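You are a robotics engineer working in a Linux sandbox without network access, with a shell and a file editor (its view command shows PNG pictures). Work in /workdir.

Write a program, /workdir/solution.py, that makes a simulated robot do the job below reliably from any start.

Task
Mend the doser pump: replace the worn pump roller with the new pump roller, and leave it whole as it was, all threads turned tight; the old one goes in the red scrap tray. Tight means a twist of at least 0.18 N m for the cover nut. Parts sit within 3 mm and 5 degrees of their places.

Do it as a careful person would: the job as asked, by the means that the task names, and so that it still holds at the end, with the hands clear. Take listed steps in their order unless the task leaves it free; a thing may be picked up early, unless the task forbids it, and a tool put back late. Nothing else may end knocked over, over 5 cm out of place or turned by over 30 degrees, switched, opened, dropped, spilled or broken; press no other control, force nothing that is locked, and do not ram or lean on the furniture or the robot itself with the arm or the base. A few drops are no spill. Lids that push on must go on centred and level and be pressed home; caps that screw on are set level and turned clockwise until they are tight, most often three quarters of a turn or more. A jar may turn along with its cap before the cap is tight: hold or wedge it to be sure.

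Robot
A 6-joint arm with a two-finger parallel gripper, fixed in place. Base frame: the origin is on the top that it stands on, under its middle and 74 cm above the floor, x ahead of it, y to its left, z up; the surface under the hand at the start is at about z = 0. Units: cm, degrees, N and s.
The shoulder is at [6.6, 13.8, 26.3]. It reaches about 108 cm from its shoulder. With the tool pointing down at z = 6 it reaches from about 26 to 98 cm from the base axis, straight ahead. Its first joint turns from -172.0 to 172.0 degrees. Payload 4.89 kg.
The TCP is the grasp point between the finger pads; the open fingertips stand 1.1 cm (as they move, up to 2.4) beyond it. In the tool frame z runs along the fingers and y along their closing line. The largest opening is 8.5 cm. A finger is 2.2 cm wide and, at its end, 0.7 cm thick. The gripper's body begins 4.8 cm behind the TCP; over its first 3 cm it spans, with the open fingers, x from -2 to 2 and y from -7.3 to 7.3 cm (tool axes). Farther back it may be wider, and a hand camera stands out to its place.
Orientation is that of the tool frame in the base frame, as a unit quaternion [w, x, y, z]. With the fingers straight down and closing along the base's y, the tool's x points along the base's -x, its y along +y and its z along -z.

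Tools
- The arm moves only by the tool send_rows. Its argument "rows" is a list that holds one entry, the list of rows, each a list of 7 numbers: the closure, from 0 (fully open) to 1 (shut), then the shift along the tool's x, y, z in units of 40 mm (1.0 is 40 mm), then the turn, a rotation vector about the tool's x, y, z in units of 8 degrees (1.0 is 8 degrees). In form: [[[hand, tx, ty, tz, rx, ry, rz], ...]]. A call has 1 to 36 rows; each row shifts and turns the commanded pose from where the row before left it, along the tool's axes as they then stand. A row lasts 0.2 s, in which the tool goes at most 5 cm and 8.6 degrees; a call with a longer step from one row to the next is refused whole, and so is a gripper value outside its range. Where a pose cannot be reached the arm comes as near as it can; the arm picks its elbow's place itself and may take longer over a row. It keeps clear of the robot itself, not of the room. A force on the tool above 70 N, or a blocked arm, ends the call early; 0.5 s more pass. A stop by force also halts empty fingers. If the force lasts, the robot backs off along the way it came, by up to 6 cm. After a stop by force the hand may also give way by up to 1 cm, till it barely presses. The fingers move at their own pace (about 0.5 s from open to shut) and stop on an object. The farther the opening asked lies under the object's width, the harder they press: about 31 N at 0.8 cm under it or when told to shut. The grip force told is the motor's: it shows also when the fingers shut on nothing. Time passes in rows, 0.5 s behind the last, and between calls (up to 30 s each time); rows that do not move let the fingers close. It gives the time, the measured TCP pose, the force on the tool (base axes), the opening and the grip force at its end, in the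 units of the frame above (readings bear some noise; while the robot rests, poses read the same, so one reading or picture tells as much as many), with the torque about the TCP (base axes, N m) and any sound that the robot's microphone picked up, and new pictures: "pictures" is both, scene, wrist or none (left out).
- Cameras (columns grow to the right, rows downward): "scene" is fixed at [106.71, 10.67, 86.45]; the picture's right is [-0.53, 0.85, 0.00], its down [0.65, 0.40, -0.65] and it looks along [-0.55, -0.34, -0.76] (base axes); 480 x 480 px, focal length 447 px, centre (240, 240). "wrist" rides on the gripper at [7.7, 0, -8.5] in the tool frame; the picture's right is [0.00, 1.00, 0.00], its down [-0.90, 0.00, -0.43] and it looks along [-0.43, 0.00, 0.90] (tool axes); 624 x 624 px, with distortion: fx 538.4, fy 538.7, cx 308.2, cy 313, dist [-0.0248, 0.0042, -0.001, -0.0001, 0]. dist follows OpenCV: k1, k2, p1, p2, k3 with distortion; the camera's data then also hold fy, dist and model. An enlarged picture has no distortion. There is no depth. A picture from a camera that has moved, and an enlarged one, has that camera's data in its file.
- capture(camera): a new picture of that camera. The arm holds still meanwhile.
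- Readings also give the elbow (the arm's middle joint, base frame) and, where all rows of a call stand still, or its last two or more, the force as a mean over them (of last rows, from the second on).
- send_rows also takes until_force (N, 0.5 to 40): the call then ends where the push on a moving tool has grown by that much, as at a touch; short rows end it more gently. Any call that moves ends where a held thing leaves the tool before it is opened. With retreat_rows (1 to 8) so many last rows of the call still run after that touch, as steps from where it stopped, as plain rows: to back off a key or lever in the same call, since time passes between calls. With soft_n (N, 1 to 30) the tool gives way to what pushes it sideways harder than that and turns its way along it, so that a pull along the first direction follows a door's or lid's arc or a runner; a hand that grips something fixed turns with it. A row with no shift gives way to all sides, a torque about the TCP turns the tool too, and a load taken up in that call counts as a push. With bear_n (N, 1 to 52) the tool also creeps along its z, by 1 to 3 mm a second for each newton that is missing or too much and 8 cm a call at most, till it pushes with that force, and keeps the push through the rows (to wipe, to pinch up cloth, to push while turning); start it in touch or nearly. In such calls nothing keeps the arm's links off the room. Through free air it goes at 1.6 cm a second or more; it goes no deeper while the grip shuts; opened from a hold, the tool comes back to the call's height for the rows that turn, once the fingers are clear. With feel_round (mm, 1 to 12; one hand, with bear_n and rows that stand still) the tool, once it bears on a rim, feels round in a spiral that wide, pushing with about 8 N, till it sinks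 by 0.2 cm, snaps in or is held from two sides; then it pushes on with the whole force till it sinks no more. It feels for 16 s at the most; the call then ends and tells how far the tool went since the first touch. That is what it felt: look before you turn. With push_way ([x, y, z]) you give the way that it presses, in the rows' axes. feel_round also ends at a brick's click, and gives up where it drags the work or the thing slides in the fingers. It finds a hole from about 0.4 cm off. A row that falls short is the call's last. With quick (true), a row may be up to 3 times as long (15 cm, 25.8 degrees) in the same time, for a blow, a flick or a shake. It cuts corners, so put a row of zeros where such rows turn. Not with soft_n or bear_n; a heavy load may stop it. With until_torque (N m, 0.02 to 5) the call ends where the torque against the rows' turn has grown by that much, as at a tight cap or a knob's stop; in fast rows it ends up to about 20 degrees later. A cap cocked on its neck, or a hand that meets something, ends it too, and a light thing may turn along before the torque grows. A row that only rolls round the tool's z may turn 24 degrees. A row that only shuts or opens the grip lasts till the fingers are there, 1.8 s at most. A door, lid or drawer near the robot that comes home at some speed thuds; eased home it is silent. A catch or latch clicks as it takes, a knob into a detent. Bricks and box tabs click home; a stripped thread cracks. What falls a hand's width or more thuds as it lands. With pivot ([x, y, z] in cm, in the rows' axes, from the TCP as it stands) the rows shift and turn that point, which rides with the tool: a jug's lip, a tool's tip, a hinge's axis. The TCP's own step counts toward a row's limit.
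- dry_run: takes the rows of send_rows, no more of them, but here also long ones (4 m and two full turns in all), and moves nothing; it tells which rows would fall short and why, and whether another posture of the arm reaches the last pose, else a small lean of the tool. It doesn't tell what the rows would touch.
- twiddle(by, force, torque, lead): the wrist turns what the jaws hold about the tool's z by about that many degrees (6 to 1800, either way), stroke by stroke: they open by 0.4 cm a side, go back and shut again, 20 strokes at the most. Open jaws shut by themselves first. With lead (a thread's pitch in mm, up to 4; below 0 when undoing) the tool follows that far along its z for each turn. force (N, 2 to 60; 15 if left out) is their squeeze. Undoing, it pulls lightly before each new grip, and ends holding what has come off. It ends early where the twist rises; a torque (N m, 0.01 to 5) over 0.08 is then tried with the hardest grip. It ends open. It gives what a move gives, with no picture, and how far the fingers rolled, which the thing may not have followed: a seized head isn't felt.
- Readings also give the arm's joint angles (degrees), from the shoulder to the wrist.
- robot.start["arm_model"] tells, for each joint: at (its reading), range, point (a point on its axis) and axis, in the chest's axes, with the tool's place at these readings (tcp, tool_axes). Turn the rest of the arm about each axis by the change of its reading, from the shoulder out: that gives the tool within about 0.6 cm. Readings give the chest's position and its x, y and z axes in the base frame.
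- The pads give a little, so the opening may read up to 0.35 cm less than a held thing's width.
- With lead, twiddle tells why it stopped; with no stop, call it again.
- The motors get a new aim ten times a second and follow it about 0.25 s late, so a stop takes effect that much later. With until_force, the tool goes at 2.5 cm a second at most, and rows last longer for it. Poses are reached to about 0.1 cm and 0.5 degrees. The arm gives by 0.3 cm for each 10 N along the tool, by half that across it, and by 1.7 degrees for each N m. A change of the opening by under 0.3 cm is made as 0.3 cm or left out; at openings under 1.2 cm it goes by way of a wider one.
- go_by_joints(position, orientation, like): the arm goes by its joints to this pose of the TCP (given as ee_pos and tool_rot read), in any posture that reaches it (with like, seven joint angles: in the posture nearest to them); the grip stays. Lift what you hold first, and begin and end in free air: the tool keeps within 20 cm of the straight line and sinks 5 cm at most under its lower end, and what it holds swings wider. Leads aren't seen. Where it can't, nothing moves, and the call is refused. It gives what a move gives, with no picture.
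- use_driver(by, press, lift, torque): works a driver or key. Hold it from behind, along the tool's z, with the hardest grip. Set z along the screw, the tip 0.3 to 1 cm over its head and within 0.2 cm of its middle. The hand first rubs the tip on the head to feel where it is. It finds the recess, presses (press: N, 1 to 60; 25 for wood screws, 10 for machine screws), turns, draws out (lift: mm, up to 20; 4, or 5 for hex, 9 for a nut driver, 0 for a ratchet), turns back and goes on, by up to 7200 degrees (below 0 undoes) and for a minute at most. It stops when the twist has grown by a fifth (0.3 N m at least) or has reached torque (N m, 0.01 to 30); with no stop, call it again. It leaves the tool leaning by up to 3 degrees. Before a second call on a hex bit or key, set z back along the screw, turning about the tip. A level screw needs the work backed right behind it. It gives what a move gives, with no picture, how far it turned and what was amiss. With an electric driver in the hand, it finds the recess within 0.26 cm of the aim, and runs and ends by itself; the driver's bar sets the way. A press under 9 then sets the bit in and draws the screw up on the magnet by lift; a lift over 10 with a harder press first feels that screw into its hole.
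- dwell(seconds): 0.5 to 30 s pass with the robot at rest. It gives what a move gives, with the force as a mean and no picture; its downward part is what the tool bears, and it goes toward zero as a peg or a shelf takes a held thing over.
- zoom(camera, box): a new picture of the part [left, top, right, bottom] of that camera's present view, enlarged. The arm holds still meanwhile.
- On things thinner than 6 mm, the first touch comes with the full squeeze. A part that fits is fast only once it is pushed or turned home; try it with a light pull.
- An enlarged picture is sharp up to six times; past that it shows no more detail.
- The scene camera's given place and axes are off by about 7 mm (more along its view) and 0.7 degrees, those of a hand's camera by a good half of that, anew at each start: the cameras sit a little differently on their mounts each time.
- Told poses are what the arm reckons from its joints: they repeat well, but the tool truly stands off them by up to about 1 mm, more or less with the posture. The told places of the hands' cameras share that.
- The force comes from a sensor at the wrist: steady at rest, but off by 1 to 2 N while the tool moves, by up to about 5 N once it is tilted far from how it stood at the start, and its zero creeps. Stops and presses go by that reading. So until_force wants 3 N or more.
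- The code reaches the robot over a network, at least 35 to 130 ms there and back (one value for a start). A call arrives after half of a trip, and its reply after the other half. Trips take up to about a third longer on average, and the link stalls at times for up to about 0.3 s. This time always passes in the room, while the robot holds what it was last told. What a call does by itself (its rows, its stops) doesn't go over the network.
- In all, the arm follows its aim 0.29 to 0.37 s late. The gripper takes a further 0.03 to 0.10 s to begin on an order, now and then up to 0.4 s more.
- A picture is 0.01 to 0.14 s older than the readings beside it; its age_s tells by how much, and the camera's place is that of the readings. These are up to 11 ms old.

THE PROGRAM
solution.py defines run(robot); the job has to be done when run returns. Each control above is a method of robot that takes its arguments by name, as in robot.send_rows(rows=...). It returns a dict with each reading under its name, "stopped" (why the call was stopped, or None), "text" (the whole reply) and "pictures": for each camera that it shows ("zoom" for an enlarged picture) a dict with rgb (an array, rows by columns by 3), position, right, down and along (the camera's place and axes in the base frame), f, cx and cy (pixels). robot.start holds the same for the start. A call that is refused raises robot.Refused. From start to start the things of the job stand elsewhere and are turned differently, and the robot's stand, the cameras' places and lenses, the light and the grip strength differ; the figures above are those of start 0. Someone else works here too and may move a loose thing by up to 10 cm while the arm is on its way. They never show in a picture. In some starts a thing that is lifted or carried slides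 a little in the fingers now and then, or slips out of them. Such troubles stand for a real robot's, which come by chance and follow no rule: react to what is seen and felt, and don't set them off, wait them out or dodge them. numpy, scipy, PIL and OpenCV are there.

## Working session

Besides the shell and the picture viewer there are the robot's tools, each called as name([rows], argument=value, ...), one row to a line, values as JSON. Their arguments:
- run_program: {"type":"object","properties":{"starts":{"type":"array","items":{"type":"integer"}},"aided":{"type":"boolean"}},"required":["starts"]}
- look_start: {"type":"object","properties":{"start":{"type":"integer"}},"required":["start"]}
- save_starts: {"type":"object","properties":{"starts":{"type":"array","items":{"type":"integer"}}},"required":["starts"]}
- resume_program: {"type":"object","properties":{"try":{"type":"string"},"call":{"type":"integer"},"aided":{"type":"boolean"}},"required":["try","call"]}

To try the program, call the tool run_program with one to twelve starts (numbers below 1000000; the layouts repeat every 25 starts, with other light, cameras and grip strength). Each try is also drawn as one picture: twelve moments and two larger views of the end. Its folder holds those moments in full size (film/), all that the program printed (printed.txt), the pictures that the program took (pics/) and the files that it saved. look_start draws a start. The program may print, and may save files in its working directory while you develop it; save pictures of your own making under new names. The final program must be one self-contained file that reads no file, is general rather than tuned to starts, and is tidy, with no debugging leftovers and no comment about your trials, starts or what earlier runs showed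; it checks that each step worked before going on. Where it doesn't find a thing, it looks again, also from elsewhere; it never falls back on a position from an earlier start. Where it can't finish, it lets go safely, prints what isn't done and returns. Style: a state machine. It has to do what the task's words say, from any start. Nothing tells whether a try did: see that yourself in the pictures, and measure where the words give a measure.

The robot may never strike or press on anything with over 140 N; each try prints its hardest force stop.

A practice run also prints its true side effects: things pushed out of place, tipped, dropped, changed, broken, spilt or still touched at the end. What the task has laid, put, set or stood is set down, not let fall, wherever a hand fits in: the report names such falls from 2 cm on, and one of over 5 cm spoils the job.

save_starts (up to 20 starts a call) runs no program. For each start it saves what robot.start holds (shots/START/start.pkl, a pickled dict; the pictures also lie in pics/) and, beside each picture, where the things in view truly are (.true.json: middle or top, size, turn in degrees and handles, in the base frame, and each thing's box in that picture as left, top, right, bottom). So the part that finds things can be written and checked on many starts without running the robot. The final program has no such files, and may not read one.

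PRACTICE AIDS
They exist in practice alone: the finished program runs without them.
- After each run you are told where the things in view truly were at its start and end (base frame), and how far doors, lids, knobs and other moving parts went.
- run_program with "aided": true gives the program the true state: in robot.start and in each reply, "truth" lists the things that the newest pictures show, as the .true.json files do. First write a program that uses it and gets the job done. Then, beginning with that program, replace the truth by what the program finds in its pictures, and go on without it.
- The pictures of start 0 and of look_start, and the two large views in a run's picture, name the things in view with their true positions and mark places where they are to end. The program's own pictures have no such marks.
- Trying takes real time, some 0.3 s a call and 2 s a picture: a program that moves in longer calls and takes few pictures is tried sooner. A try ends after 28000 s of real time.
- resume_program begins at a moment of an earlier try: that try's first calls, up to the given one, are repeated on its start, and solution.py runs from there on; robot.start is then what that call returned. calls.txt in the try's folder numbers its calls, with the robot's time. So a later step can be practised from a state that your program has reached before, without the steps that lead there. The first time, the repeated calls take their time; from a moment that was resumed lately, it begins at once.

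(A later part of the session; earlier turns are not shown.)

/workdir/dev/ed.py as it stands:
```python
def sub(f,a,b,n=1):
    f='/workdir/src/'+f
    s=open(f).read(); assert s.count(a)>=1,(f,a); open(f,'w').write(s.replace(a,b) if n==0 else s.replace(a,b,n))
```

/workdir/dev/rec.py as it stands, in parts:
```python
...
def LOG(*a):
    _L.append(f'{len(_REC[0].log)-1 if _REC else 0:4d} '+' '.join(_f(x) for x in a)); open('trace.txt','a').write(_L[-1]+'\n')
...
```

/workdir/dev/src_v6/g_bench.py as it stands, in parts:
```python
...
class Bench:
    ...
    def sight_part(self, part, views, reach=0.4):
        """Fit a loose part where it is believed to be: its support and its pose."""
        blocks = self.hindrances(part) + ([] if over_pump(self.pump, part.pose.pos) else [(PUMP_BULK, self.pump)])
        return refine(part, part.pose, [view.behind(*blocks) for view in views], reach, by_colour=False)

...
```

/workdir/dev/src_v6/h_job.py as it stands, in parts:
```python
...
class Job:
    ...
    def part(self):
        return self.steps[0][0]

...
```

```bash
cd /workdir && cat src/h_job.py
```

```text
# ---------------------------------------------------------------- the job

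SURVEY_Z, TRAVEL_Z, ABOVE_ALL = 45.0, 21.0, 34.0
LOOKING_GAP = 6.5
ASKEW = 7.0               # tilt in the fingers up to which a part is put on the pump
SNUG, TIGHT = 0.12, 0.32  # twist that ends the running down, and the final twist
TRIES = 14                # setbacks that are put up with for each part
MOST_STATES = 400


def climb(pose, height):
    """Poses that lead up from a pose to a height. High up, the hand has less reach both in and out."""
    low = Pose(raised(pose.pos, max(pose.pos[2], min(height, TRAVEL_Z))), pose.rot)
    return [low] if height <= low.pos[2] else [low, Pose(within_reach(raised(pose.pos, height)), pose.rot)]


class Job:
    """The state machine: each state is a method that returns the next state.

    The steps name a part and where it is to go: loose (aside), tray or pump."""

    def __init__(self, robot):
        self.robot, self.arm, self.bench = robot, Arm(robot), Bench()
        self.mount, self.cast = np.zeros(6), None
        self.held, self.views, self.lookouts = None, [], []
        bench = self.bench
        self.steps = [(part, "loose") for part in (*bench.nuts, bench.cover, bench.bridge)] + [(bench.worn, "tray")]
        self.steps += [(part, "pump") for part in (bench.new, bench.bridge, bench.cover, *bench.nuts)]

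    @property
    def part(self):
        return self.steps[0][0]

    @property
    def goal(self):
        return self.steps[0][1]

    def run(self):
        state, count = self.survey, 0
        while state:
            try:
                count += 1
                if count > MOST_STATES:
                    raise Trouble("there were too many setbacks")
                LOG("--", getattr(state, "__name__", "?"))
                state = state()
            except Slipped:
                state = self.slipped
            except Blocked as trouble:
                state = partial(self.blocked, trouble)
            except (Trouble, self.robot.Refused) as trouble:
                state = self.give_up(trouble)

    def retry(self, state, reason):
        LOG("retry", self.part.name, reason)
        self.part.tries += 1
        if self.part.tries > TRIES:
            raise Trouble(f"the {self.part.name} {reason}")
        return state

    # ---- looking

    def look(self):
        picture = self.robot.capture(camera="wrist")["pictures"]["wrist"]
        return View(picture, self.arm.pose, self.arm.gap, self.mount, self.cast)

    def past_held(self, view, margin):
        """The view without what the held part hides."""
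        if not self.arm.held_width:
            return view
        return view.behind((Shape(self.part.kind.shape.drums).swollen(margin), view.tool @ self.held))

    def look_round(self, place, z, count, spread=0.0):
        """Pictures from over a place, the hand rolled evenly round and set off to either side in turn."""
        place, side = within_reach(raised(place, z)), heading(bearing(place) + 90)
        rolls = (np.arange(count) - (count - 1) / 2) * min(360 / count, 150)
        views = []
        for angle in rolls if roll(self.arm.pose.pos, self.arm.yaw) < 0 else rolls[::-1]:
            over = within_reach(place + side * spread * (-1) ** len(views))
            if views and not spread:
                self.arm.roll_to(facing(over) + angle)
            else:
                self.travel(hand(over, facing(over) + angle))
            views.append(self.past_held(self.look(), 0.5))
        return views

    def hover(self, tool):
        """Come down to a pose with the held part and find how it sits in the fingers; returns the last view."""
        views, kind = [], self.part.kind
        for pose in (tool.lifted(4), tool):
            self.travel(pose)
            views.append(self.look())
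        close = [view.from_hand() for view in views]
        slides = np.array([(x, 0, z) for x in np.arange(-1, 1.1, 0.2) for z in np.arange(-0.4, 1.1, 0.2)])
        waist = Pose((0, 0, kind.waist))
        tipped = [Pose((self.held @ waist).pos, turn("y", tip) @ self.held.rot @ turn("z", spin)) @ waist.inverse()
                  for tip in range(-30, 31, 6) for spin in ([0] if kind.is_round else range(-16, 17, 4))]
        poses = [fit(kind.shape, guess, close, (0.3, 0.05, 0.2, 0.5, 4, 0 if kind.is_round else 2), 0.2)
                 for guess in [self.held] + scan(kind.shape, close, tipped, slides, 0.2)[:4]]
        scores = [support(kind.shape, pose, close) for pose in poses]
        best = int(np.argmax([scores[0] + 0.1, *scores[1:]]))
        LOG("held", scores, poses[best].pos - self.held.pos, Rotation.from_matrix(poses[best].rot @ self.held.rot.T).as_rotvec(degrees=True))
        if scores[best] > 0.35:
            self.held = poses[best]
        return self.past_held(views[-1], 0.1)

    def hunt(self, part):
        """Look for a missing part: where it was last seen, then all over the table."""
        lookouts = [(part.pose.pos, 30.0)] if part.pose else []
        lookouts += [(self.bench.pump.pos + distance * heading(angle), SURVEY_Z)
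                     for distance, angle in ((0, 0), (22, 0), (22, 100), (22, -100))]
        self.arm.aim_gap(FULL_GAP)
        if not any(self.bench.spot_part(part, self.look_round(place, z, 5), place, z) for place, z in lookouts):
            raise Trouble(f"the {part.name} was not found")

    def find_pump(self):
        """Find the pump again after it was moved; the spots chosen round it no longer hold."""
        bench = self.bench
        if not any(bench.spot_pump(self.look_round(bench.pump.pos, z, 4, spread=4)) for z in (30.0, SURVEY_Z)):
            raise Trouble("the pump was not found again")
        for part in bench.parts:
            part.spot = None

    # ---- moving

    def travel(self, goal):
        """Up, across and down to a pose."""
        start, chart = self.arm.pose, self.bench.chart
        height = max(start.pos[2], goal.pos[2])
        if apart(start.pos, goal.pos) > 1.5 or abs(attitude(goal) - attitude(start)).max() > 12:
            way = np.array([pose.pos for pose in between(start, goal, 2.0, 360.0)])
            clear = not chart or chart.read(chart.to_tall, way).min() > -1
            height = max(height, TRAVEL_Z if clear else ABOVE_ALL)
        self.arm.move(*climb(start, height), *climb(goal, height)[::-1], goal)

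    def best_yaw(self, place, yaws, extra=lambda yaw: 0):
        """The yaw that leaves the hand most room at a place, and is near the present one."""
        lean = outward_lean(place)

        def cost(yaw):
            turning = abs(roll(place, yaw) - roll(self.arm.pose.pos, self.arm.yaw))
            astray = max(abs(roll(place, yaw) - 15) - 35, 0) if lean else 0
            crowding = self.bench.crowding(place, hand(place, yaw, lean).rot, first=2)
            return crowding + extra(yaw) + astray + turning / 400
        ranked = sorted((yaw for yaw in yaws if abs(roll(place, yaw)) < ROLL_RANGE), key=cost)
        return next((yaw for yaw in ranked if not lean or self.arm.reaches(hand(place, yaw, lean))), ranked[0])

    def placing_yaw(self, pose, toll=0.0):
        """The yaw at which to stand the held part at a pose; turning it end for end costs the toll."""
        place = pose.pos + grip_height(self.part.kind) * UP
        if self.part.kind.is_round:
            return self.best_yaw(place, np.arange(0, 360, 15))
        same_way = self.arm.yaw + pose.yaw - (self.arm.pose @ self.held).yaw
        return self.best_yaw(place, (same_way, same_way + 180), lambda yaw: toll * (yaw != same_way))

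    def placing(self, pose, yaw):
        """The tool's pose, near this yaw, that stands the held part at a pose; round parts may spin."""
        rot = hand(pose.pos, yaw).rot
        rot = levelling(rot @ self.held.axis) @ rot
        if not self.part.kind.is_round:
            rot = turn("z", wrap(pose.yaw - bearing(rot @ self.held.rot[:, 0]), 180)) @ rot
        return Pose(pose.pos - rot @ self.held.pos, rot)

    def lowering(self, place, yaw, lean=None):
        """The tool's pose at which the held part, however it hangs, touches the ground at a place."""
        tool, kind = hand((0, 0, 0), yaw, outward_lean(place) if lean is None else lean), self.part.kind
        pose = tool @ self.held
        return Pose(place - raised(pose.apply((0, 0, kind.waist)), kind.shape.lowest(pose)), tool.rot)

    def take(self, tool):
        """Feel down to a pose round the part and shut the fingers; tells whether they hold it.

        Where the fingers land on something, each further attempt makes do with a shallower grip."""
        part, arm = self.part, self.arm
        along, width = part.grip(arm.yaw)
        landed = arm.feel(tool, 5.0, 0.3)
        deep_enough = not landed or np.linalg.norm(arm.pose.pos - tool.pos) < min(0.3 + 0.4 * len(part.balked), 1.8)
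        if landed and deep_enough:
            arm.move(arm.pose.lifted(0.15))
        if not (deep_enough and arm.grip(width)):
            LOG("missed", landed, arm.pose.pos - tool.pos, arm.gap)
            part.balked += (arm.yaw,)
            arm.open(width + 1.2)
            arm.rise(4)
            return False
        LOG("took", arm.gap, arm.pose.pos - tool.pos, arm.force)
        held = arm.pose.inverse() @ part.pose
        self.held = Pose(held.pos - held.apply((0, 0, along)) * (0, 1, 0), held.rot)
        part.balked = part.missed = ()
        return True

    def draw_up(self, height):
        """Raise the held part slowly, so that it does not bind on a pin."""
        if self.arm.feel(self.arm.pose.lifted(height), 40.0, 0.5):
            raise Trouble(f"the {self.part.name} is stuck")

    def touch_down(self, tool):
        """Lower the held part till it bears, with the tool at about this pose; tells whether it does."""
        self.arm.move(tool.lifted(min(4, self.arm.pose.pos[2] - tool.pos[2])))
        early = self.arm.feel(tool.lifted(1.0), 5.0, 0.5)
        touched = early or self.arm.feel(tool.lifted(-1.0), 3.0, 0.15)
        LOG("touch down", early, touched, self.arm.pose.pos - tool.pos, self.arm.force)
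        if early or not touched:
            self.arm.rise(5)
        return touched and not early

    def release(self, where):
        """Open the fingers round the part, which settles into its nearest way of resting."""
        part, kind, pose = self.part, self.part.kind, self.arm.pose @ self.held
        rest = min((tilt for tilt, _ in kind.rests if not 0 < tilt < STANDING), key=lambda tilt: abs(tilt - pose.tilt))
        hinge = unit(np.cross(UP, pose.axis))
        rot = Rotation.from_rotvec((rest - pose.tilt) * hinge, degrees=True).as_matrix() @ pose.rot
        settled = Pose(pose.apply((0, 0, kind.waist)), rot) @ Pose((0, 0, -kind.waist))
        part.where, part.pose = where, settled.lifted(kind.shape.lowest(pose) - kind.shape.lowest(settled))
        self.arm.open(self.arm.gap + 1.2)

    def regrip_nut(self, place, yaw):
        """Let the nut go, roll back to a yaw and grip it again."""
        self.arm.open(NUT.width + 1.0)
        self.arm.roll_to(yaw)
        self.arm.move(hand(place, yaw))
        if not self.arm.grip(NUT.width):
            raise Slipped

    def pulls_free(self):
        """Pull lightly at the gripped nut; tells whether it followed, and followed alone."""
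        start = self.arm.pose
        held_back = self.arm.feel(start.lifted(0.4), 4.0, 0.1)
        LOG("pull", held_back, self.arm.pose.pos[2] - start.pos[2], self.arm.force)
        return not held_back and self.arm.force[2] > -2.5

    # ---- states: getting the lie of the land

    def survey(self):
        """Choose where to look for the pump: first at the scene camera's hint, then all over."""
        self.arm.move(Pose(raised(self.arm.pose.pos, SURVEY_Z), self.arm.pose.rot))
        scene = View(self.robot.capture(camera="scene")["pictures"]["scene"])
        score, rough = search_pump(scene, (60, 0), 45)
        self.lookouts = ([rough.pos] if score > 0.02 else []) + [55 * heading(angle) for angle in (0, -45, 35)]
        return self.calibrate

    def calibrate(self):
        """From the next lookout, fit the pump and the hand camera's mounting together, and chart the table."""
        if not self.lookouts:
            raise Trouble("the pump was not found")
        lookout = self.lookouts.pop(0)
        views = self.look_round(lookout, SURVEY_Z, 6, spread=9)
        self.cast = np.median([unit(table_grey(view.rgb)) for view in views], axis=0)
        for view in views:
            view.cast = self.cast
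        score, pose = max((search_pump(view, lookout, 45) for view in views[::2]), key=lambda entry: entry[0])
        if score < 0.04:
            return self.calibrate
        if apart(pose.pos, lookout) > 8:
            views = self.look_round(pose.pos, SURVEY_Z, 6, spread=9)
        close = self.look_round(pose.pos, TRAVEL_Z, 4, spread=3)
        shape, mount = self.bench.pump_shape(), self.mount
        heads = Shape([(x, 0, NUT.radius, NUT_SEAT + 2.6, NUT_SEAT + NUT.height) for x in (STUD_X, -STUD_X)])
        for model, pictures, reach in ((heads, views, 1.3), (heads, views + close, 0.6), (shape, views + close, 0.15)):
            pose, mount = fit(model, pose, pictures, (1, 1, 0, 0, 0, 5), reach, mount=mount)
        LOG("survey", score, pose.pos, pose.yaw, mount[:3], np.degrees(mount[3:]), support(shape, pose, close))
        if support(shape, pose, close) < 0.4:
            return self.calibrate
        self.mount, self.views, self.bench.chart = mount, views, Chart(views, pose)
        self.bench.set_pump(pose)
        return self.plan

    def plan(self):
        """Note the tray and the new roller, and pick spots for the parts that come off."""
        bench = self.bench
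        bench.tray = search_tray(self.views, bench.pump.pos, 55)
        if not bench.spot_part(bench.new, self.views, bench.pump.pos, 55):
            self.hunt(bench.new)
        for part in (bench.cover, bench.bridge, *bench.nuts[::-1]):
            part.spot = bench.choose_spot(part.kind)
            LOG("spot", part.name, part.spot.pos, part.spot.yaw)
        return self.next_step

    def next_step(self):
        """Take up the first open step from wherever its part is."""
        if not self.steps:
            return self.inspect
        part = self.bench.in_work = self.part
        LOG("STEP", part.name, self.goal)
        if part.where == "hand":
            return self.carry
        if part.where != "pump":
            return self.examine
        return self.tell_rollers if part is self.bench.worn else self.approach

    def step_done(self):
        self.steps.pop(0)
        return self.next_step

    def tell_rollers(self):
        """See which of the two rollers is the worn, brown one."""
        bench = self.bench
        self.arm.aim_gap(LOOKING_GAP)
        views = self.look_round(bench.pump.pos, TRAVEL_Z, 2)
        if not bench.sight_pump(views):
            return self.retry(self.refind_pump, "was not in its place")
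        face = circle(0, 0, 0.85, ROLLER.height)[0]
< truncated lines 303-341 >
...     tolls = {square + angle: by_its_tips if angle % 180 else 0 for angle in range(0, 360, 90)}
        else:
            tolls = {square + angle: 0 if kind.is_round else {0: 0, 180: 4}.get(angle, 8 + abs(wrap(angle, 180)) / 5)
                     for angle in range(0, 360, 15)}
        views = [view.behind((kind.shape.swollen(0.15), pose)) for view in self.views]
        pads = np.array([(x, y, 0) for x in np.arange(-1.4, 1.5, 0.2) for y in np.arange(0.5, 1.9, 0.2)])

        def cost(yaw):
            along, width = part.grip(yaw)
            ground = raised(pose.apply((0, 0, along)), kind.shape.lowest(pose) + 0.8)
            tips = np.vstack([(pads + (0, width / 2, 0)) @ turn("z", yaw + side).T for side in (0, 180)])
            balks = sum(abs(wrap(yaw - other, 180)) < 25 for other in part.balked)
            return tolls[yaw] + 15 * balks + (60 * clutter(views, ground + tips) if kind.is_round else 0)
        return self.best_yaw(place, tolls, cost)

    def grip_lean(self, yaw):
        """The least lean with which the arm gets to the part, or None."""
        for lean in outward_lean(self.part.pose.pos) + np.array([0, 8, -8, 16, -16, 24, -24]):
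            tool = grip_pose(self.part, yaw, lean)
            if self.arm.reaches(tool.lifted(4), tool):
                return lean
        return None

    def approach(self):
        """Hover over the part and look once more."""
        part, yaw = self.part, self.grip_yaw()
        lean = 0.0 if part.where == "pump" else self.grip_lean(yaw)
        if lean is None:
            part.balked += (yaw,)
            return self.retry(self.approach, "is out of reach")
        self.arm.aim_gap(LOOKING_GAP)
        self.travel(grip_pose(part, yaw, lean).lifted(4))
        views = [self.look()]
        if part.where == "pump":
            if not self.bench.sight_pump(views):
                return self.retry(self.refind_pump, "was not in its place")
            return partial(self.grasp, yaw, lean)
        score, pose = self.bench.sight_part(part, views, reach=0.25)
        LOG("approach", score, pose.pos - part.pose.pos, pose.tilt)
        if score < 0.4:
            return self.retry(self.examine, "was not where it had been seen")
        part.pose = pose
        return partial(self.grasp, yaw, lean)

    def grasp(self, yaw, lean):
        """Lower the fingers round the part and shut them."""
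        part, kind = self.part, self.part.kind
        if part.lies:
            yaw += wrap(bearing(part.pose.axis) - yaw, 90)
        tool = grip_pose(part, yaw, lean)
        self.arm.aim_gap(part.grip(yaw)[1] + (0.6 if len(part.balked) in (2, 3, 6, 7) else 1.2))
        self.arm.move(tool @ Pose((0, 0, -2.6)))
        if not self.take(tool):
            return self.retry(self.next_step, "could not be gripped")
        if part.where == "pump":
            part.flip = 180 * (abs(wrap(part.pose.yaw + kind.across - yaw)) > 90)
        on_stud = kind is NUT and np.linalg.norm(part.pose.pos - self.bench.seat_of(part).pos) < 1
        return self.unscrew if on_stud else self.lift

    def unscrew(self):
        """Turn the nut off in strokes, till a light pull lifts it."""
        arm, turned, start = self.arm, 0.0, self.arm.pose
        low, high = self.bench.choose_sweep(start.pos)
        while turned < 3600:
            stroke = high - arm.yaw
            arm.send(arm.roll_rows(stroke, lead=PITCH) + arm.still())
            turned += stroke
            place = raised(arm.pose.pos, start.pos[2] + min(PITCH * turned / 360, THREAD))
            if (turned > 1700 or self.part.tries) and self.pulls_free():
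                LOG("off", turned, place - self.part.pose.pos)
                return self.lift
            self.regrip_nut(place, low)
        raise Trouble("a cover nut does not come off")

    def lift(self):
        """Draw the part straight up, clear of pins and pegs; if it hangs askew on them, level it first."""
        part, pose = self.part, self.arm.pose @ self.held
        part.where = "hand"
        if 4 < pose.tilt < 16 and apart(pose.pos, self.bench.seat_of(part).pos) < 0.8:
            rise = part.kind.radius * math.sin(math.radians(pose.tilt))
            level = Pose(pose.pos + rise * UP, levelling(pose.axis) @ pose.rot)
            self.arm.feel(level @ self.held.inverse(), 40.0, 0.2)
        self.draw_up(3.6)
        return self.carry

    def carry(self):
        """Choose what to do with the held part."""
        if self.goal == "tray":
            return self.scrap
        _, along_bar, along_bore = np.abs(self.held.rot[1]) > 0.7
        is_bridge = self.part.kind is BRIDGE
        if self.held.tilt < 180 - STANDING and (along_bar if is_bridge else not along_bore):
            return self.stand_up
        if self.goal == "loose":
            return self.park
        return self.set_aside if is_bridge and along_bar or self.held.tilt < 180 - ASKEW else self.seat

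    def stand_up(self):
        """Lay the part down, take it with the hand leaning one way, and put it down leaning the other way."""
        part, arm = self.part, self.arm
        for site, yaw in self.bench.leaning_sites(arm.pose.pos)[:30]:
            if arm.reaches(*(hand(site + 2.5 * UP, yaw, lean) for lean in (0, LEAN_LOW, LEAN_HIGH))):
                break
        else:
            raise Trouble(f"there is no room to stand the {part.name} up")
        self.travel(self.lowering(site, yaw).lifted(4))
        if not self.touch_down(self.lowering(site, yaw)):
            return self.shun(site, self.stand_up)
        self.release("loose")
        leans = np.array([LEAN_LOW, LEAN_HIGH]) * min(part.pose.tilt / (LEAN_HIGH - LEAN_LOW), 1)
        first, last = leans[::-1] if heading(yaw) @ part.pose.axis > 0.5 else leans
        arm.move(grip_pose(part, yaw, first / 2).lifted(0.5), grip_pose(part, yaw, first).lifted(0.5))
        if self.take(grip_pose(part, yaw, first)):
            part.where = "hand"
            arm.move(*(self.lowering(site, yaw, lean).lifted(2) for lean in np.linspace(first, last, 4)))
            if not self.touch_down(self.lowering(site, yaw, last)):
                arm.move(hand(arm.pose.pos, yaw))
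                return self.shun(site, self.carry)
            self.release("loose")
            arm.rise(5)
        arm.move(hand(arm.pose.pos + 2 * UP, yaw))
        return self.retry(self.examine, "could not be stood up")

    # ---- states: putting a part

    def shun(self, place, state):
        """Keep off a place where something was in the way."""
        self.bench.shunned.append((place[0], place[1], self.part.kind.radius, 5.0))
        return self.retry(state, "found no place to stand")

    def park(self):
        """Set the part down on its spot, upright unless it is held lying."""
        part = self.part
        spot, part.spot = part.spot or self.bench.choose_spot(part.kind), None
        yaw = self.placing_yaw(spot)
        self.hover(self.lowering(spot.pos, yaw).lifted(5))
        upright = self.held.tilt > 180 - STANDING
        if not self.touch_down(self.placing(spot, yaw) if upright else self.lowering(spot.pos, yaw)):
            return self.shun(spot.pos, self.park)
        self.release("loose")
        return self.check

    def scrap(self):
        """Find the tray again and set the worn roller down in it."""
        bench = self.bench
        lookouts = [(bench.tray, 25.0, 3)] if bench.tray is not None else []
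        lookouts += [(bench.pump.pos + 20 * heading(angle), SURVEY_Z, 5) for angle in (0, 110, -110)]
        for place, z, count in lookouts:
            bench.tray = search_tray(self.look_round(place, z, count), place, z + 5)
            if bench.tray is not None:
                break
        else:
            raise Trouble("the scrap tray was not found")
        yaw = self.placing_yaw(Pose(bench.tray))
        view = self.hover(self.lowering(bench.tray, yaw).lifted(6))
        red, shown = painted([view], "red", circle(*bench.tray[:2], 4, TRAY_FLOOR)[0])
        LOG("tray", bench.tray, (red > 0.3).sum(), shown.sum())
        if (red > 0.3).sum() < 0.8 * shown.sum() or not self.touch_down(self.lowering(bench.tray, yaw)):
            return self.retry(self.scrap, "could not be set in the tray")
        self.release("tray")
        return self.check

    def seat(self):
        """Lower the part over its pins or studs, feeling round for them if it catches."""
        part, kind, arm, bench = self.part, self.part.kind, self.arm, self.bench
        seat = bench.seat_of(part)
        place = seat.pos + grip_height(kind) * UP
        if kind is NUT:
            yaw = bench.choose_sweep(place)[1]
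        elif kind is ROLLER:
            yaw = self.best_yaw(place, seat.yaw + kind.across + np.array([0, 180]))
        else:
            yaw = self.placing_yaw(seat, toll=20)
        entry = (STUD_TOP if kind in (NUT, COVER) else PIN_TOP) - seat.pos[2]
        if not bench.sight_pump([self.hover(self.placing(seat, yaw).lifted(entry + 1.5))]):
            return self.retry(self.refind_pump, "has no pump to go on")
        if self.held.tilt < 180 - ASKEW:
            return self.retry(self.carry, "hangs askew in the fingers")
        tool = self.placing(bench.seat_of(part), yaw)
        home = tool.pos[2] + (THREAD if kind is NUT else 0)
        arm.move(tool.lifted(entry + 0.5))
        arm.feel(tool.lifted(-0.6), 4.0, 0.12)
        LOG("seat", arm.pose.pos[2] - home, arm.pose.pos - tool.pos, arm.force)
        for coax in (arm.settle, arm.feel_round, arm.feel_round):
            if arm.pose.pos[2] > home + 0.25:
                coax()
                LOG("felt", coax.__name__, arm.pose.pos[2] - home, arm.pose.pos - tool.pos, arm.force, arm.stopped)
        if arm.pose.pos[2] > home + 0.25:
            self.draw_up(tool.pos[2] + entry + 1.5 - arm.pose.pos[2])
            return self.retry(self.set_aside if part.tries % 2 else self.seat, "does not go on")
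        if kind is NUT:
            return self.screw
        self.release("pump")
        return self.check

    def set_aside(self):
        """Put the held part down so as to take it afresh."""
        self.steps.insert(0, (self.part, "loose"))
        return self.retry(self.carry, "cannot be held square")

    def screw(self):
        """Run the nut down its thread in strokes, then tighten it."""
        arm, turned, snug = self.arm, 0.0, False
        self.part.where, self.part.pose = "pump", self.bench.seat_of(self.part)
        low, high = self.bench.choose_sweep(arm.pose.pos)
        while turned < 3600 and not snug:
            left = max(THREAD - PITCH * turned / 360, 0)
            self.regrip_nut(raised(arm.pose.pos, NUT_SEAT + grip_height(NUT) + left - 0.05), high)
            snug = arm.send(arm.roll_rows(low - high, 22.0 if left > 0.2 else 12.0, PITCH) + arm.still(),
                            until_torque=SNUG)
            turned += high - arm.yaw
            LOG("stroke", turned, snug, arm.pose.pos, arm.force)
        place = raised(arm.pose.pos, NUT_SEAT + grip_height(NUT))
        if snug and turned > 1400:
            arm.open(NUT.width + 1.0)
            arm.move(hand(place, (low + high) / 2))
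            if any(arm.twist(TIGHT) for _ in range(3)):
                arm.open(NUT.width + 1.2)
                return self.check
        self.regrip_nut(place + left * UP, low)
        return self.retry(self.unscrew, "does not tighten")

    def check(self):
        """Draw the fingers off the part and see that it stands where it belongs."""
        part, kind, bench = self.part, self.part.kind, self.bench
        self.arm.rise(3.5)
        self.arm.open(LOOKING_GAP)
        views = [self.look()]
        if part.where == "pump":
            if not bench.sight_pump(views):
                self.find_pump()
                views = self.look_round(bench.seat_of(part).pos, TRAVEL_Z, 2)
            seat = bench.seat_of(part)
            part.pose = fit(kind.shape, seat, views, (0.1, 0.1, 0.3, 2, 2, 0 if kind.is_round else 2), 0.3)
            score = support(kind.shape, part.pose, views)
            good = score > 0.4 and np.linalg.norm(part.pose.pos - seat.pos) < 0.3 and part.pose.tilt < 4
            LOG("check", score, part.pose.pos - seat.pos, part.pose.tilt)
        else:
            score, pose = bench.sight_part(part, views)
            good = score > 0.4
            LOG("check", score, pose.pos - part.pose.pos, pose.tilt)
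        if good:
            return self.step_done
        part.where = "pump" if kind is NUT and part.where == "pump" else "loose"
        return self.retry(self.next_step, "does not stand where it was put")

    # ---- states: setbacks

    def slipped(self):
        self.part.where, self.part.pose = "loose", Pose(raised(self.arm.pose.pos, 0), self.part.pose.rot)
        return self.retry(self.search, "keeps slipping from the fingers")

    def search(self):
        self.hunt(self.part)
        return self.examine

    def refind_pump(self):
        self.find_pump()
        return self.next_step

    def blocked(self, trouble):
        """Back off upwards and begin the step again, keeping off that place."""
        part, arm = self.steps and self.part, self.arm
        if not part or part.tries >= TRIES:
            raise Trouble(trouble)
        part.tries += 3
        LOG("retry blocked", trouble)
        if part.where == "hand":
            self.bench.shunned.append((*arm.pose.pos[:2], part.kind.radius, 5.0))
        else:
            part.balked += (arm.yaw,)
            arm.open(max(arm.gap, part.kind.width + 1.2))
        arm.rise(5)
        return self.next_step if self.bench.in_work else self.plan if self.bench.pump else self.survey

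    # ---- states: the end

    def inspect(self):
        """Look the closed pump over, and take the hand away."""
        self.arm.aim_gap(FULL_GAP)
        views = self.look_round(self.bench.pump.pos, TRAVEL_Z, 2)
        whole = self.bench.sight_pump(views)
        self.arm.rise(ABOVE_ALL - TRAVEL_Z)
        print("The pump is mended." if whole else "All steps are done, but the pump does not look as it should.")

    def give_up(self, trouble):
        """Put down what is held, take the hand away and tell what is left to do."""
        print(f"Not finished: {trouble}.")
        for part, goal in self.steps:
            print(f"Not done: {part.name}, to go {dict(loose='aside', tray='in the tray', pump='on the pump')[goal]}.")
        with suppress(Trouble, Slipped, self.robot.Refused):
            if self.arm.held_width and self.part.where == "hand":
                tool = self.lowering(self.bench.choose_spot(self.part.kind).pos, self.arm.yaw)
                self.travel(tool.lifted(5))
                self.arm.feel(tool.lifted(-1.0), 3.0, 0.2)
        with suppress(Trouble, self.robot.Refused):
            self.arm.open(max(self.arm.gap, 2.6) + 1.2 if self.arm.closure else FULL_GAP)
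            self.arm.rise(max(ABOVE_ALL - self.arm.pose.pos[2], 0))


def run(robot):
    Job(robot).run()
```

```bash
cd /workdir && python - <<'P'
import sys
sys.path.insert(0,'dev')
from ed import sub
sub('src/h_job.py','''            score, pose = bench.sight_part(part, views)
            good = score > 0.4
            LOG("check", score, pose.pos - part.pose.pos, pose.tilt)
''','''            good = bench.sight_part(part, views)[0] > 0.4
            LOG("check", good)
''')
P
sed -n 300,345p src/h_job.py; cat src/a_head.py src/b_shape.py
```

```text
        if not bench.sight_pump(views):
            return self.retry(self.refind_pump, "was not in its place")
        face = circle(0, 0, 0.85, ROLLER.height)[0]
        worn, sound = (painted(views, "brown", part.pose.apply(face))[0].mean() for part in (bench.worn, bench.sound))
        LOG("brown", worn, sound)
        if abs(worn - sound) < 0.15:
            return self.retry(self.tell_rollers, "could not be told from the sound one")
        if sound > worn:
            bench.worn.seat, bench.new.seat, bench.sound.seat = bench.sound.seat, bench.sound.seat, bench.worn.seat
            bench.set_pump(bench.pump)
        return self.approach

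    def examine(self):
        """Look at a loose part from two sides."""
        part = self.part
        self.arm.aim_gap(LOOKING_GAP)
        self.views = self.look_round(part.pose.pos, TRAVEL_Z + (4 if part.kind is COVER else 0), 2)
        score, pose = self.bench.sight_part(part, self.views)
        LOG("examine", score, pose.pos - part.pose.pos, pose.tilt)
        if score > SURE or score > SEEN and np.linalg.norm(pose.pos - part.pose.pos) < 0.3:
            part.pose = pose
        elif not self.bench.spot_part(part, self.views, part.pose.pos, 13):
            part.missed += (part.middle,)
            return self.retry(self.search, "was not found")
        if self.goal == "tray" and self.bench.tray is not None and apart(part.middle, self.bench.tray) < 7.4:
            part.where = "tray"
            return self.step_done
        return self.approach

    # ---- states: taking a part

    def grip_yaw(self):
        """The yaw at which to take the part: square on where there is room, else as it suits."""
        part, kind, pose = self.part, self.part.kind, self.part.pose
        place, square = grip_pose(part, 0).pos, pose.yaw + kind.across + part.flip
        if part.where == "pump":
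            return self.bench.choose_sweep(place)[0] if kind is NUT else self.best_yaw(place, (square, square + 180))
        if part.lies:
            tolls = {bearing(pose.axis) + angle: toll for angle, toll in ((180, 0), (0, 2), (90, 8), (270, 8))}
        elif kind is BRIDGE and part.upturned:
            by_its_tips = 8 if over_pump(self.bench.pump, pose.pos) else -8
            tolls = {square + angle: by_its_tips if angle % 180 else 0 for angle in range(0, 360, 90)}
        else:
            tolls = {square + angle: 0 if kind.is_round else {0: 0, 180: 4}.get(angle, 8 + abs(wrap(angle, 180)) / 5)
                     for angle in range(0, 360, 15)}
        views = [view.behind((kind.shape.swollen(0.15), pose)) for view in self.views]
"""Mend the doser pump: swap its worn roller for the new one and close it up again.

Parts are found by fitting the edges of simple solid models to the hand camera's pictures.
Units are cm, degrees, N and N m; places are in the base frame unless a name says otherwise.
"""
import copy
import itertools
import math
from contextlib import suppress
from dataclasses import dataclass
from functools import cached_property, partial

import cv2
import numpy as np
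from scipy import ndimage
from scipy.spatial.transform import Rotation

UP = np.array([0.0, 0.0, 1.0])


class Trouble(Exception):
    """A step cannot be done."""


class Blocked(Trouble):
    """The arm did not get where it was sent."""


class Slipped(Exception):
    """The held part has left the fingers."""


# ---------------------------------------------------------------- geometry

def unit(vector):
    return vector / np.maximum(np.linalg.norm(vector, axis=-1, keepdims=True), 1e-9)


def wrap(angle, period=360.0):
    return (angle + period / 2) % period - period / 2


def turn(axis, angle):
    return Rotation.from_euler(axis, angle, degrees=True).as_matrix()


def bearing(vector):
    return math.degrees(math.atan2(vector[1], vector[0]))


def heading(angle):
    return np.array([math.cos(math.radians(angle)), math.sin(math.radians(angle)), 0.0])


def raised(place, z):
    return np.array([place[0], place[1], z], float)


def levelling(axis):
    """The least rotation that points an axis up."""
    return Rotation.align_vectors([UP], [axis])[0].as_matrix()


def apart(one, other):
    """Level distance between two places."""
    return math.hypot(one[0] - other[0], one[1] - other[1])


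class Pose:
    """A rigid placement: rotation matrix and origin."""

    def __init__(self, pos=(0, 0, 0), rot=np.eye(3)):
        self.pos = np.array(pos, float)
        self.rot = np.array(rot, float)

    def __matmul__(self, other):
        return Pose(self.apply(other.pos), self.rot @ other.rot)

    def apply(self, points):
        return np.asarray(points, float) @ self.rot.T + self.pos

    def inverse(self):
        return Pose(-self.rot.T @ self.pos, self.rot.T)

    def nudged(self, step, axes=np.eye(3)):
        """Shifted by step[:3] and turned about its origin by step[3:] (radians), in the given axes."""
        return Pose(self.pos + axes @ step[:3], cv2.Rodrigues(axes @ step[3:])[0] @ self.rot)

    def lifted(self, height):
        return Pose(self.pos + height * UP, self.rot)

    @property
    def axis(self):
        return self.rot[:, 2]

    @property
    def yaw(self):
        return bearing(self.rot[:, 0])

    @property
    def tilt(self):
        return math.degrees(math.acos(np.clip(self.rot[2, 2], -1, 1)))


# ---------------------------------------------------------------- models

def circle(x, y, radius, z):
    count = int(np.clip(22 * radius, 14, 72))
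    angle = (np.arange(count) + 0.5) * 2 * np.pi / count
    cos, sin, zero = np.cos(angle), np.sin(angle), np.zeros(count)
    return np.c_[x + radius * cos, y + radius * sin, z + zero], np.c_[-sin, cos, zero]


def line(start, end, spacing=0.3):
    start, end = np.array(start, float), np.array(end, float)
    count = max(2, round(np.linalg.norm(end - start) / spacing))
    share = (np.arange(count)[:, None] + 0.5) / count
    return start + share * (end - start), np.tile(unit(end - start), (count, 1))


class Shape:
    """Edges of a thing: upright drums (x, y, radius, foot, top) and marks (points, tangents).

    Drums hide what lies behind them, glass drums do not."""

    def __init__(self, drums=(), glass=(), marks=()):
        self.drums, self.glass, self.marks = list(drums), list(glass), list(marks)

    def __add__(self, other):
        return Shape(self.drums + other.drums, self.glass + other.glass, self.marks + other.marks)

    def at(self, x, y, z):
        def shifted(drums):
            return [(a + x, b + y, r, foot + z, top + z) for a, b, r, foot, top in drums]
        marks = [(points + (x, y, z), tangents) for points, tangents in self.marks]
        return Shape(shifted(self.drums), shifted(self.glass), marks)

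    def swollen(self, margin):
        """A solid that wraps the shape, glass and all."""
        return Shape([(x, y, r + margin, foot - margin, top + margin)
                      for x, y, r, foot, top in self.drums + self.glass])

    def lowest(self, pose):
        """Height of the lowest point of the shape at a pose."""
        sag = math.sin(math.radians(pose.tilt))
        return min(pose.apply((x, y, z))[2] - radius * sag
                   for x, y, radius, *ends in self.drums + self.glass for z in ends)

    def outline(self, eye):
        """Points and tangents of the edges seen from eye, all in the shape's frame."""
        edges = list(self.marks)
        for x, y, radius, foot, top in self.drums + self.glass:
            edges += [circle(x, y, radius, foot), circle(x, y, radius, top)]
            distance = apart(eye, (x, y))
            if distance > 1.5 * radius:
                spread = math.degrees(math.acos(radius / distance))
                for side in (-spread, spread):
                    at = (x, y, 0) + radius * heading(bearing(eye[:2] - (x, y)) + side)
                    edges.append(line(raised(at, foot), raised(at, top)))
        points, tangents = (np.vstack(column) for column in zip(*edges))
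        seen = ~self.hides(points, eye)
        return points[seen], tangents[seen]

    def hides(self, points, eye):
        way = eye - points
        way[np.abs(way) < 1e-9] = 1e-9
        hidden = np.zeros(points.shape[:-1], bool)
        for x, y, radius, foot, top in self.drums:
            off = points[..., :2] - (x, y)
            a, b = (way[..., :2] ** 2).sum(-1), (off * way[..., :2]).sum(-1)
            root = np.sqrt(np.maximum(b * b - a * ((off ** 2).sum(-1) - (radius - 0.02) ** 2), 0))
            low, high = ((z - points[..., 2]) / way[..., 2] for z in (foot + 0.02, top - 0.02))
            enter = np.maximum(np.maximum((-b - root) / a, np.minimum(low, high)), 0)
            hidden |= np.minimum((-b + root) / a, np.maximum(low, high)) > enter
        return hidden


@dataclass
class Kind:
    """A sort of part. Its frame has z along its bore and the origin under its foot."""
    shape: Shape
    height: float
    radius: float       # of its footprint
    width: float        # where it is gripped
    bite: float         # how far the fingertips reach below its top
    waist: float        # where along its bore it is gripped when it lies
    across: float       # the hand's yaw in the part's frame, for a grip on the pump
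    is_round: bool
    rests: list         # ways to lie: tilt, and the height of its middle
    leans: range        # tilts to try when it is propped on something
    hangs: list         # ways to be caught short of its seat: tilt, shift the way it leans, and lift
    clarity: float = 1  # how well its edges show


# The pump's frame lies on the table under the rotor, x towards a stud, the hoses at -y.
STUD_X, PIN_Y = 6.8, 2.5
BODY_TOP, RING_TOP, STUD_TOP, PIN_TOP, COVER_TOP, PUMP_TOP = 5.8, 7.2, 9.2, 9.5, 10.0, 11.6
ROLLER_SEAT, BRIDGE_SEAT, COVER_SEAT, NUT_SEAT = 6.2, 8.6, 7.2, 7.7
BOARD_TOP, TRAY_FLOOR, TRAY_RIM = 0.8, 0.4, 3.0
PITCH, THREAD = 0.1, 0.6

HOUSING = Shape(
    drums=[(x, 0, 0.9, BODY_TOP, RING_TOP) for x in (STUD_X, -STUD_X)] + [(0, 0, 5.2, BODY_TOP, RING_TOP)],
    marks=[circle(0, 0, 4.6, RING_TOP)]
    + [line((-7.4, y, 5.65), (7.4, y, 5.65), 0.7) for y in (-8.94, 6.94)]
    + [line((x, -8, 5.65), (x, 6, 5.65), 0.7) for x in (-8.34, 8.34)])
PUMP_BULK = Shape([(0, 0, 5.4, 0, PUMP_TOP), (STUD_X, 0, 1.5, 0, PUMP_TOP), (-STUD_X, 0, 1.5, 0, PUMP_TOP),
                   (0, -1, 9.2, 0, 7.2)] + [(x, y, 3.0, 0, BODY_TOP) for x in (6, -6) for y in (4.6, -6.6)])
PUMP_COLOURS = [
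    ("green", BODY_TOP, lambda x, y: (abs(x) < 8) & (abs(y + 1) < 7.6) & (np.hypot(x, y) > 8)),
    ("teal", 6.6, lambda x, y: (abs(abs(x) - 2) < 0.6) & (abs(y + 7.7) < 0.9)),
    ("glass", 8.0, lambda x, y: np.hypot(x, y) < 4.5),
    ("black", 9.0, lambda x, y: np.hypot(abs(x) - STUD_X, y) < 1.0)]


def over_pump(pump, places):
    local = pump.inverse().apply(places)
    return (abs(local[..., 0]) < 8.4) & (abs(local[..., 1] + 1) < 8)


NUT = Kind(
    Shape(drums=[(0, 0, 0.78, 0, 2.6), (0, 0, 1.295, 2.6, 3.83)]),
    height=3.83, radius=1.3, width=2.6, bite=1.2, waist=3.1, across=0, is_round=True,
    rests=[(0, 1.92), (79, 1.14), (180, 1.92)], leans=range(0, 181, 20), hangs=[(8, 0, 1.0)])
COVER = Kind(
    Shape(glass=[(0, 0, 5.18, 0, 2.77), (0, 0, 1.67, 2.8, 4.35)] + [(x, 0, 1.0, 0, 0.5) for x in (STUD_X, -STUD_X)]),
    height=4.35, radius=7.8, width=3.4, bite=1.3, waist=3.6, across=90, is_round=False,
    rests=[(0, 2.18)], leans=range(0, 31, 15), hangs=[(2, 0, 2.0), (10, 0, 0.9), (21.7, 1.83, 0.5)], clarity=0.8)
BRIDGE = Kind(
    Shape(drums=[(0, 0, 1.08, 0, 2.05)] + [(0, y, 0.9, 0, 0.5) for y in (PIN_Y, -PIN_Y)],
          marks=[circle(0, y, 0.42, z) for y in (PIN_Y, -PIN_Y) for z in (0, 0.5)]
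          + [line((x, y, 0.5), (x, 1.8 * y, 0.5)) for x in (0.6, -0.6) for y in (1, -1)]),
    height=2.05, radius=3.4, width=2.2, bite=1.3, waist=1.75, across=90, is_round=False,
    rests=[(0, 1.03), (90, 1.08), (180, 1.03)], leans=range(0, 181, 30), hangs=[(2, 0, 0.9), (10, 0, 0.5)])
ROLLER = Kind(
    Shape(drums=[(0, 0, 1.25, 0, 2.39)], marks=[circle(0, 0, 0.42, z) for z in (0, 2.39)]),
    height=2.39, radius=1.25, width=2.5, bite=1.15, waist=1.5, across=90, is_round=True,
    rests=[(0, 1.2), (25, 1.6), (90, 1.25)], leans=range(0, 91, 18), hangs=[(8, 0, 2.4)])

Traceback (most recent call last):
  File "<stdin>", line 4, in <module>
  File "/workdir/dev/ed.py", line 3, in sub
    s=open(f).read(); assert s.count(a)>=1,(f,a); open(f,'w').write(s.replace(a,b) if n==0 else s.replace(a,b,n))
      ~~~~^^^
FileNotFoundError: [Errno 2] No such file or directory: '/workdir/src/src/h_job.py'
```

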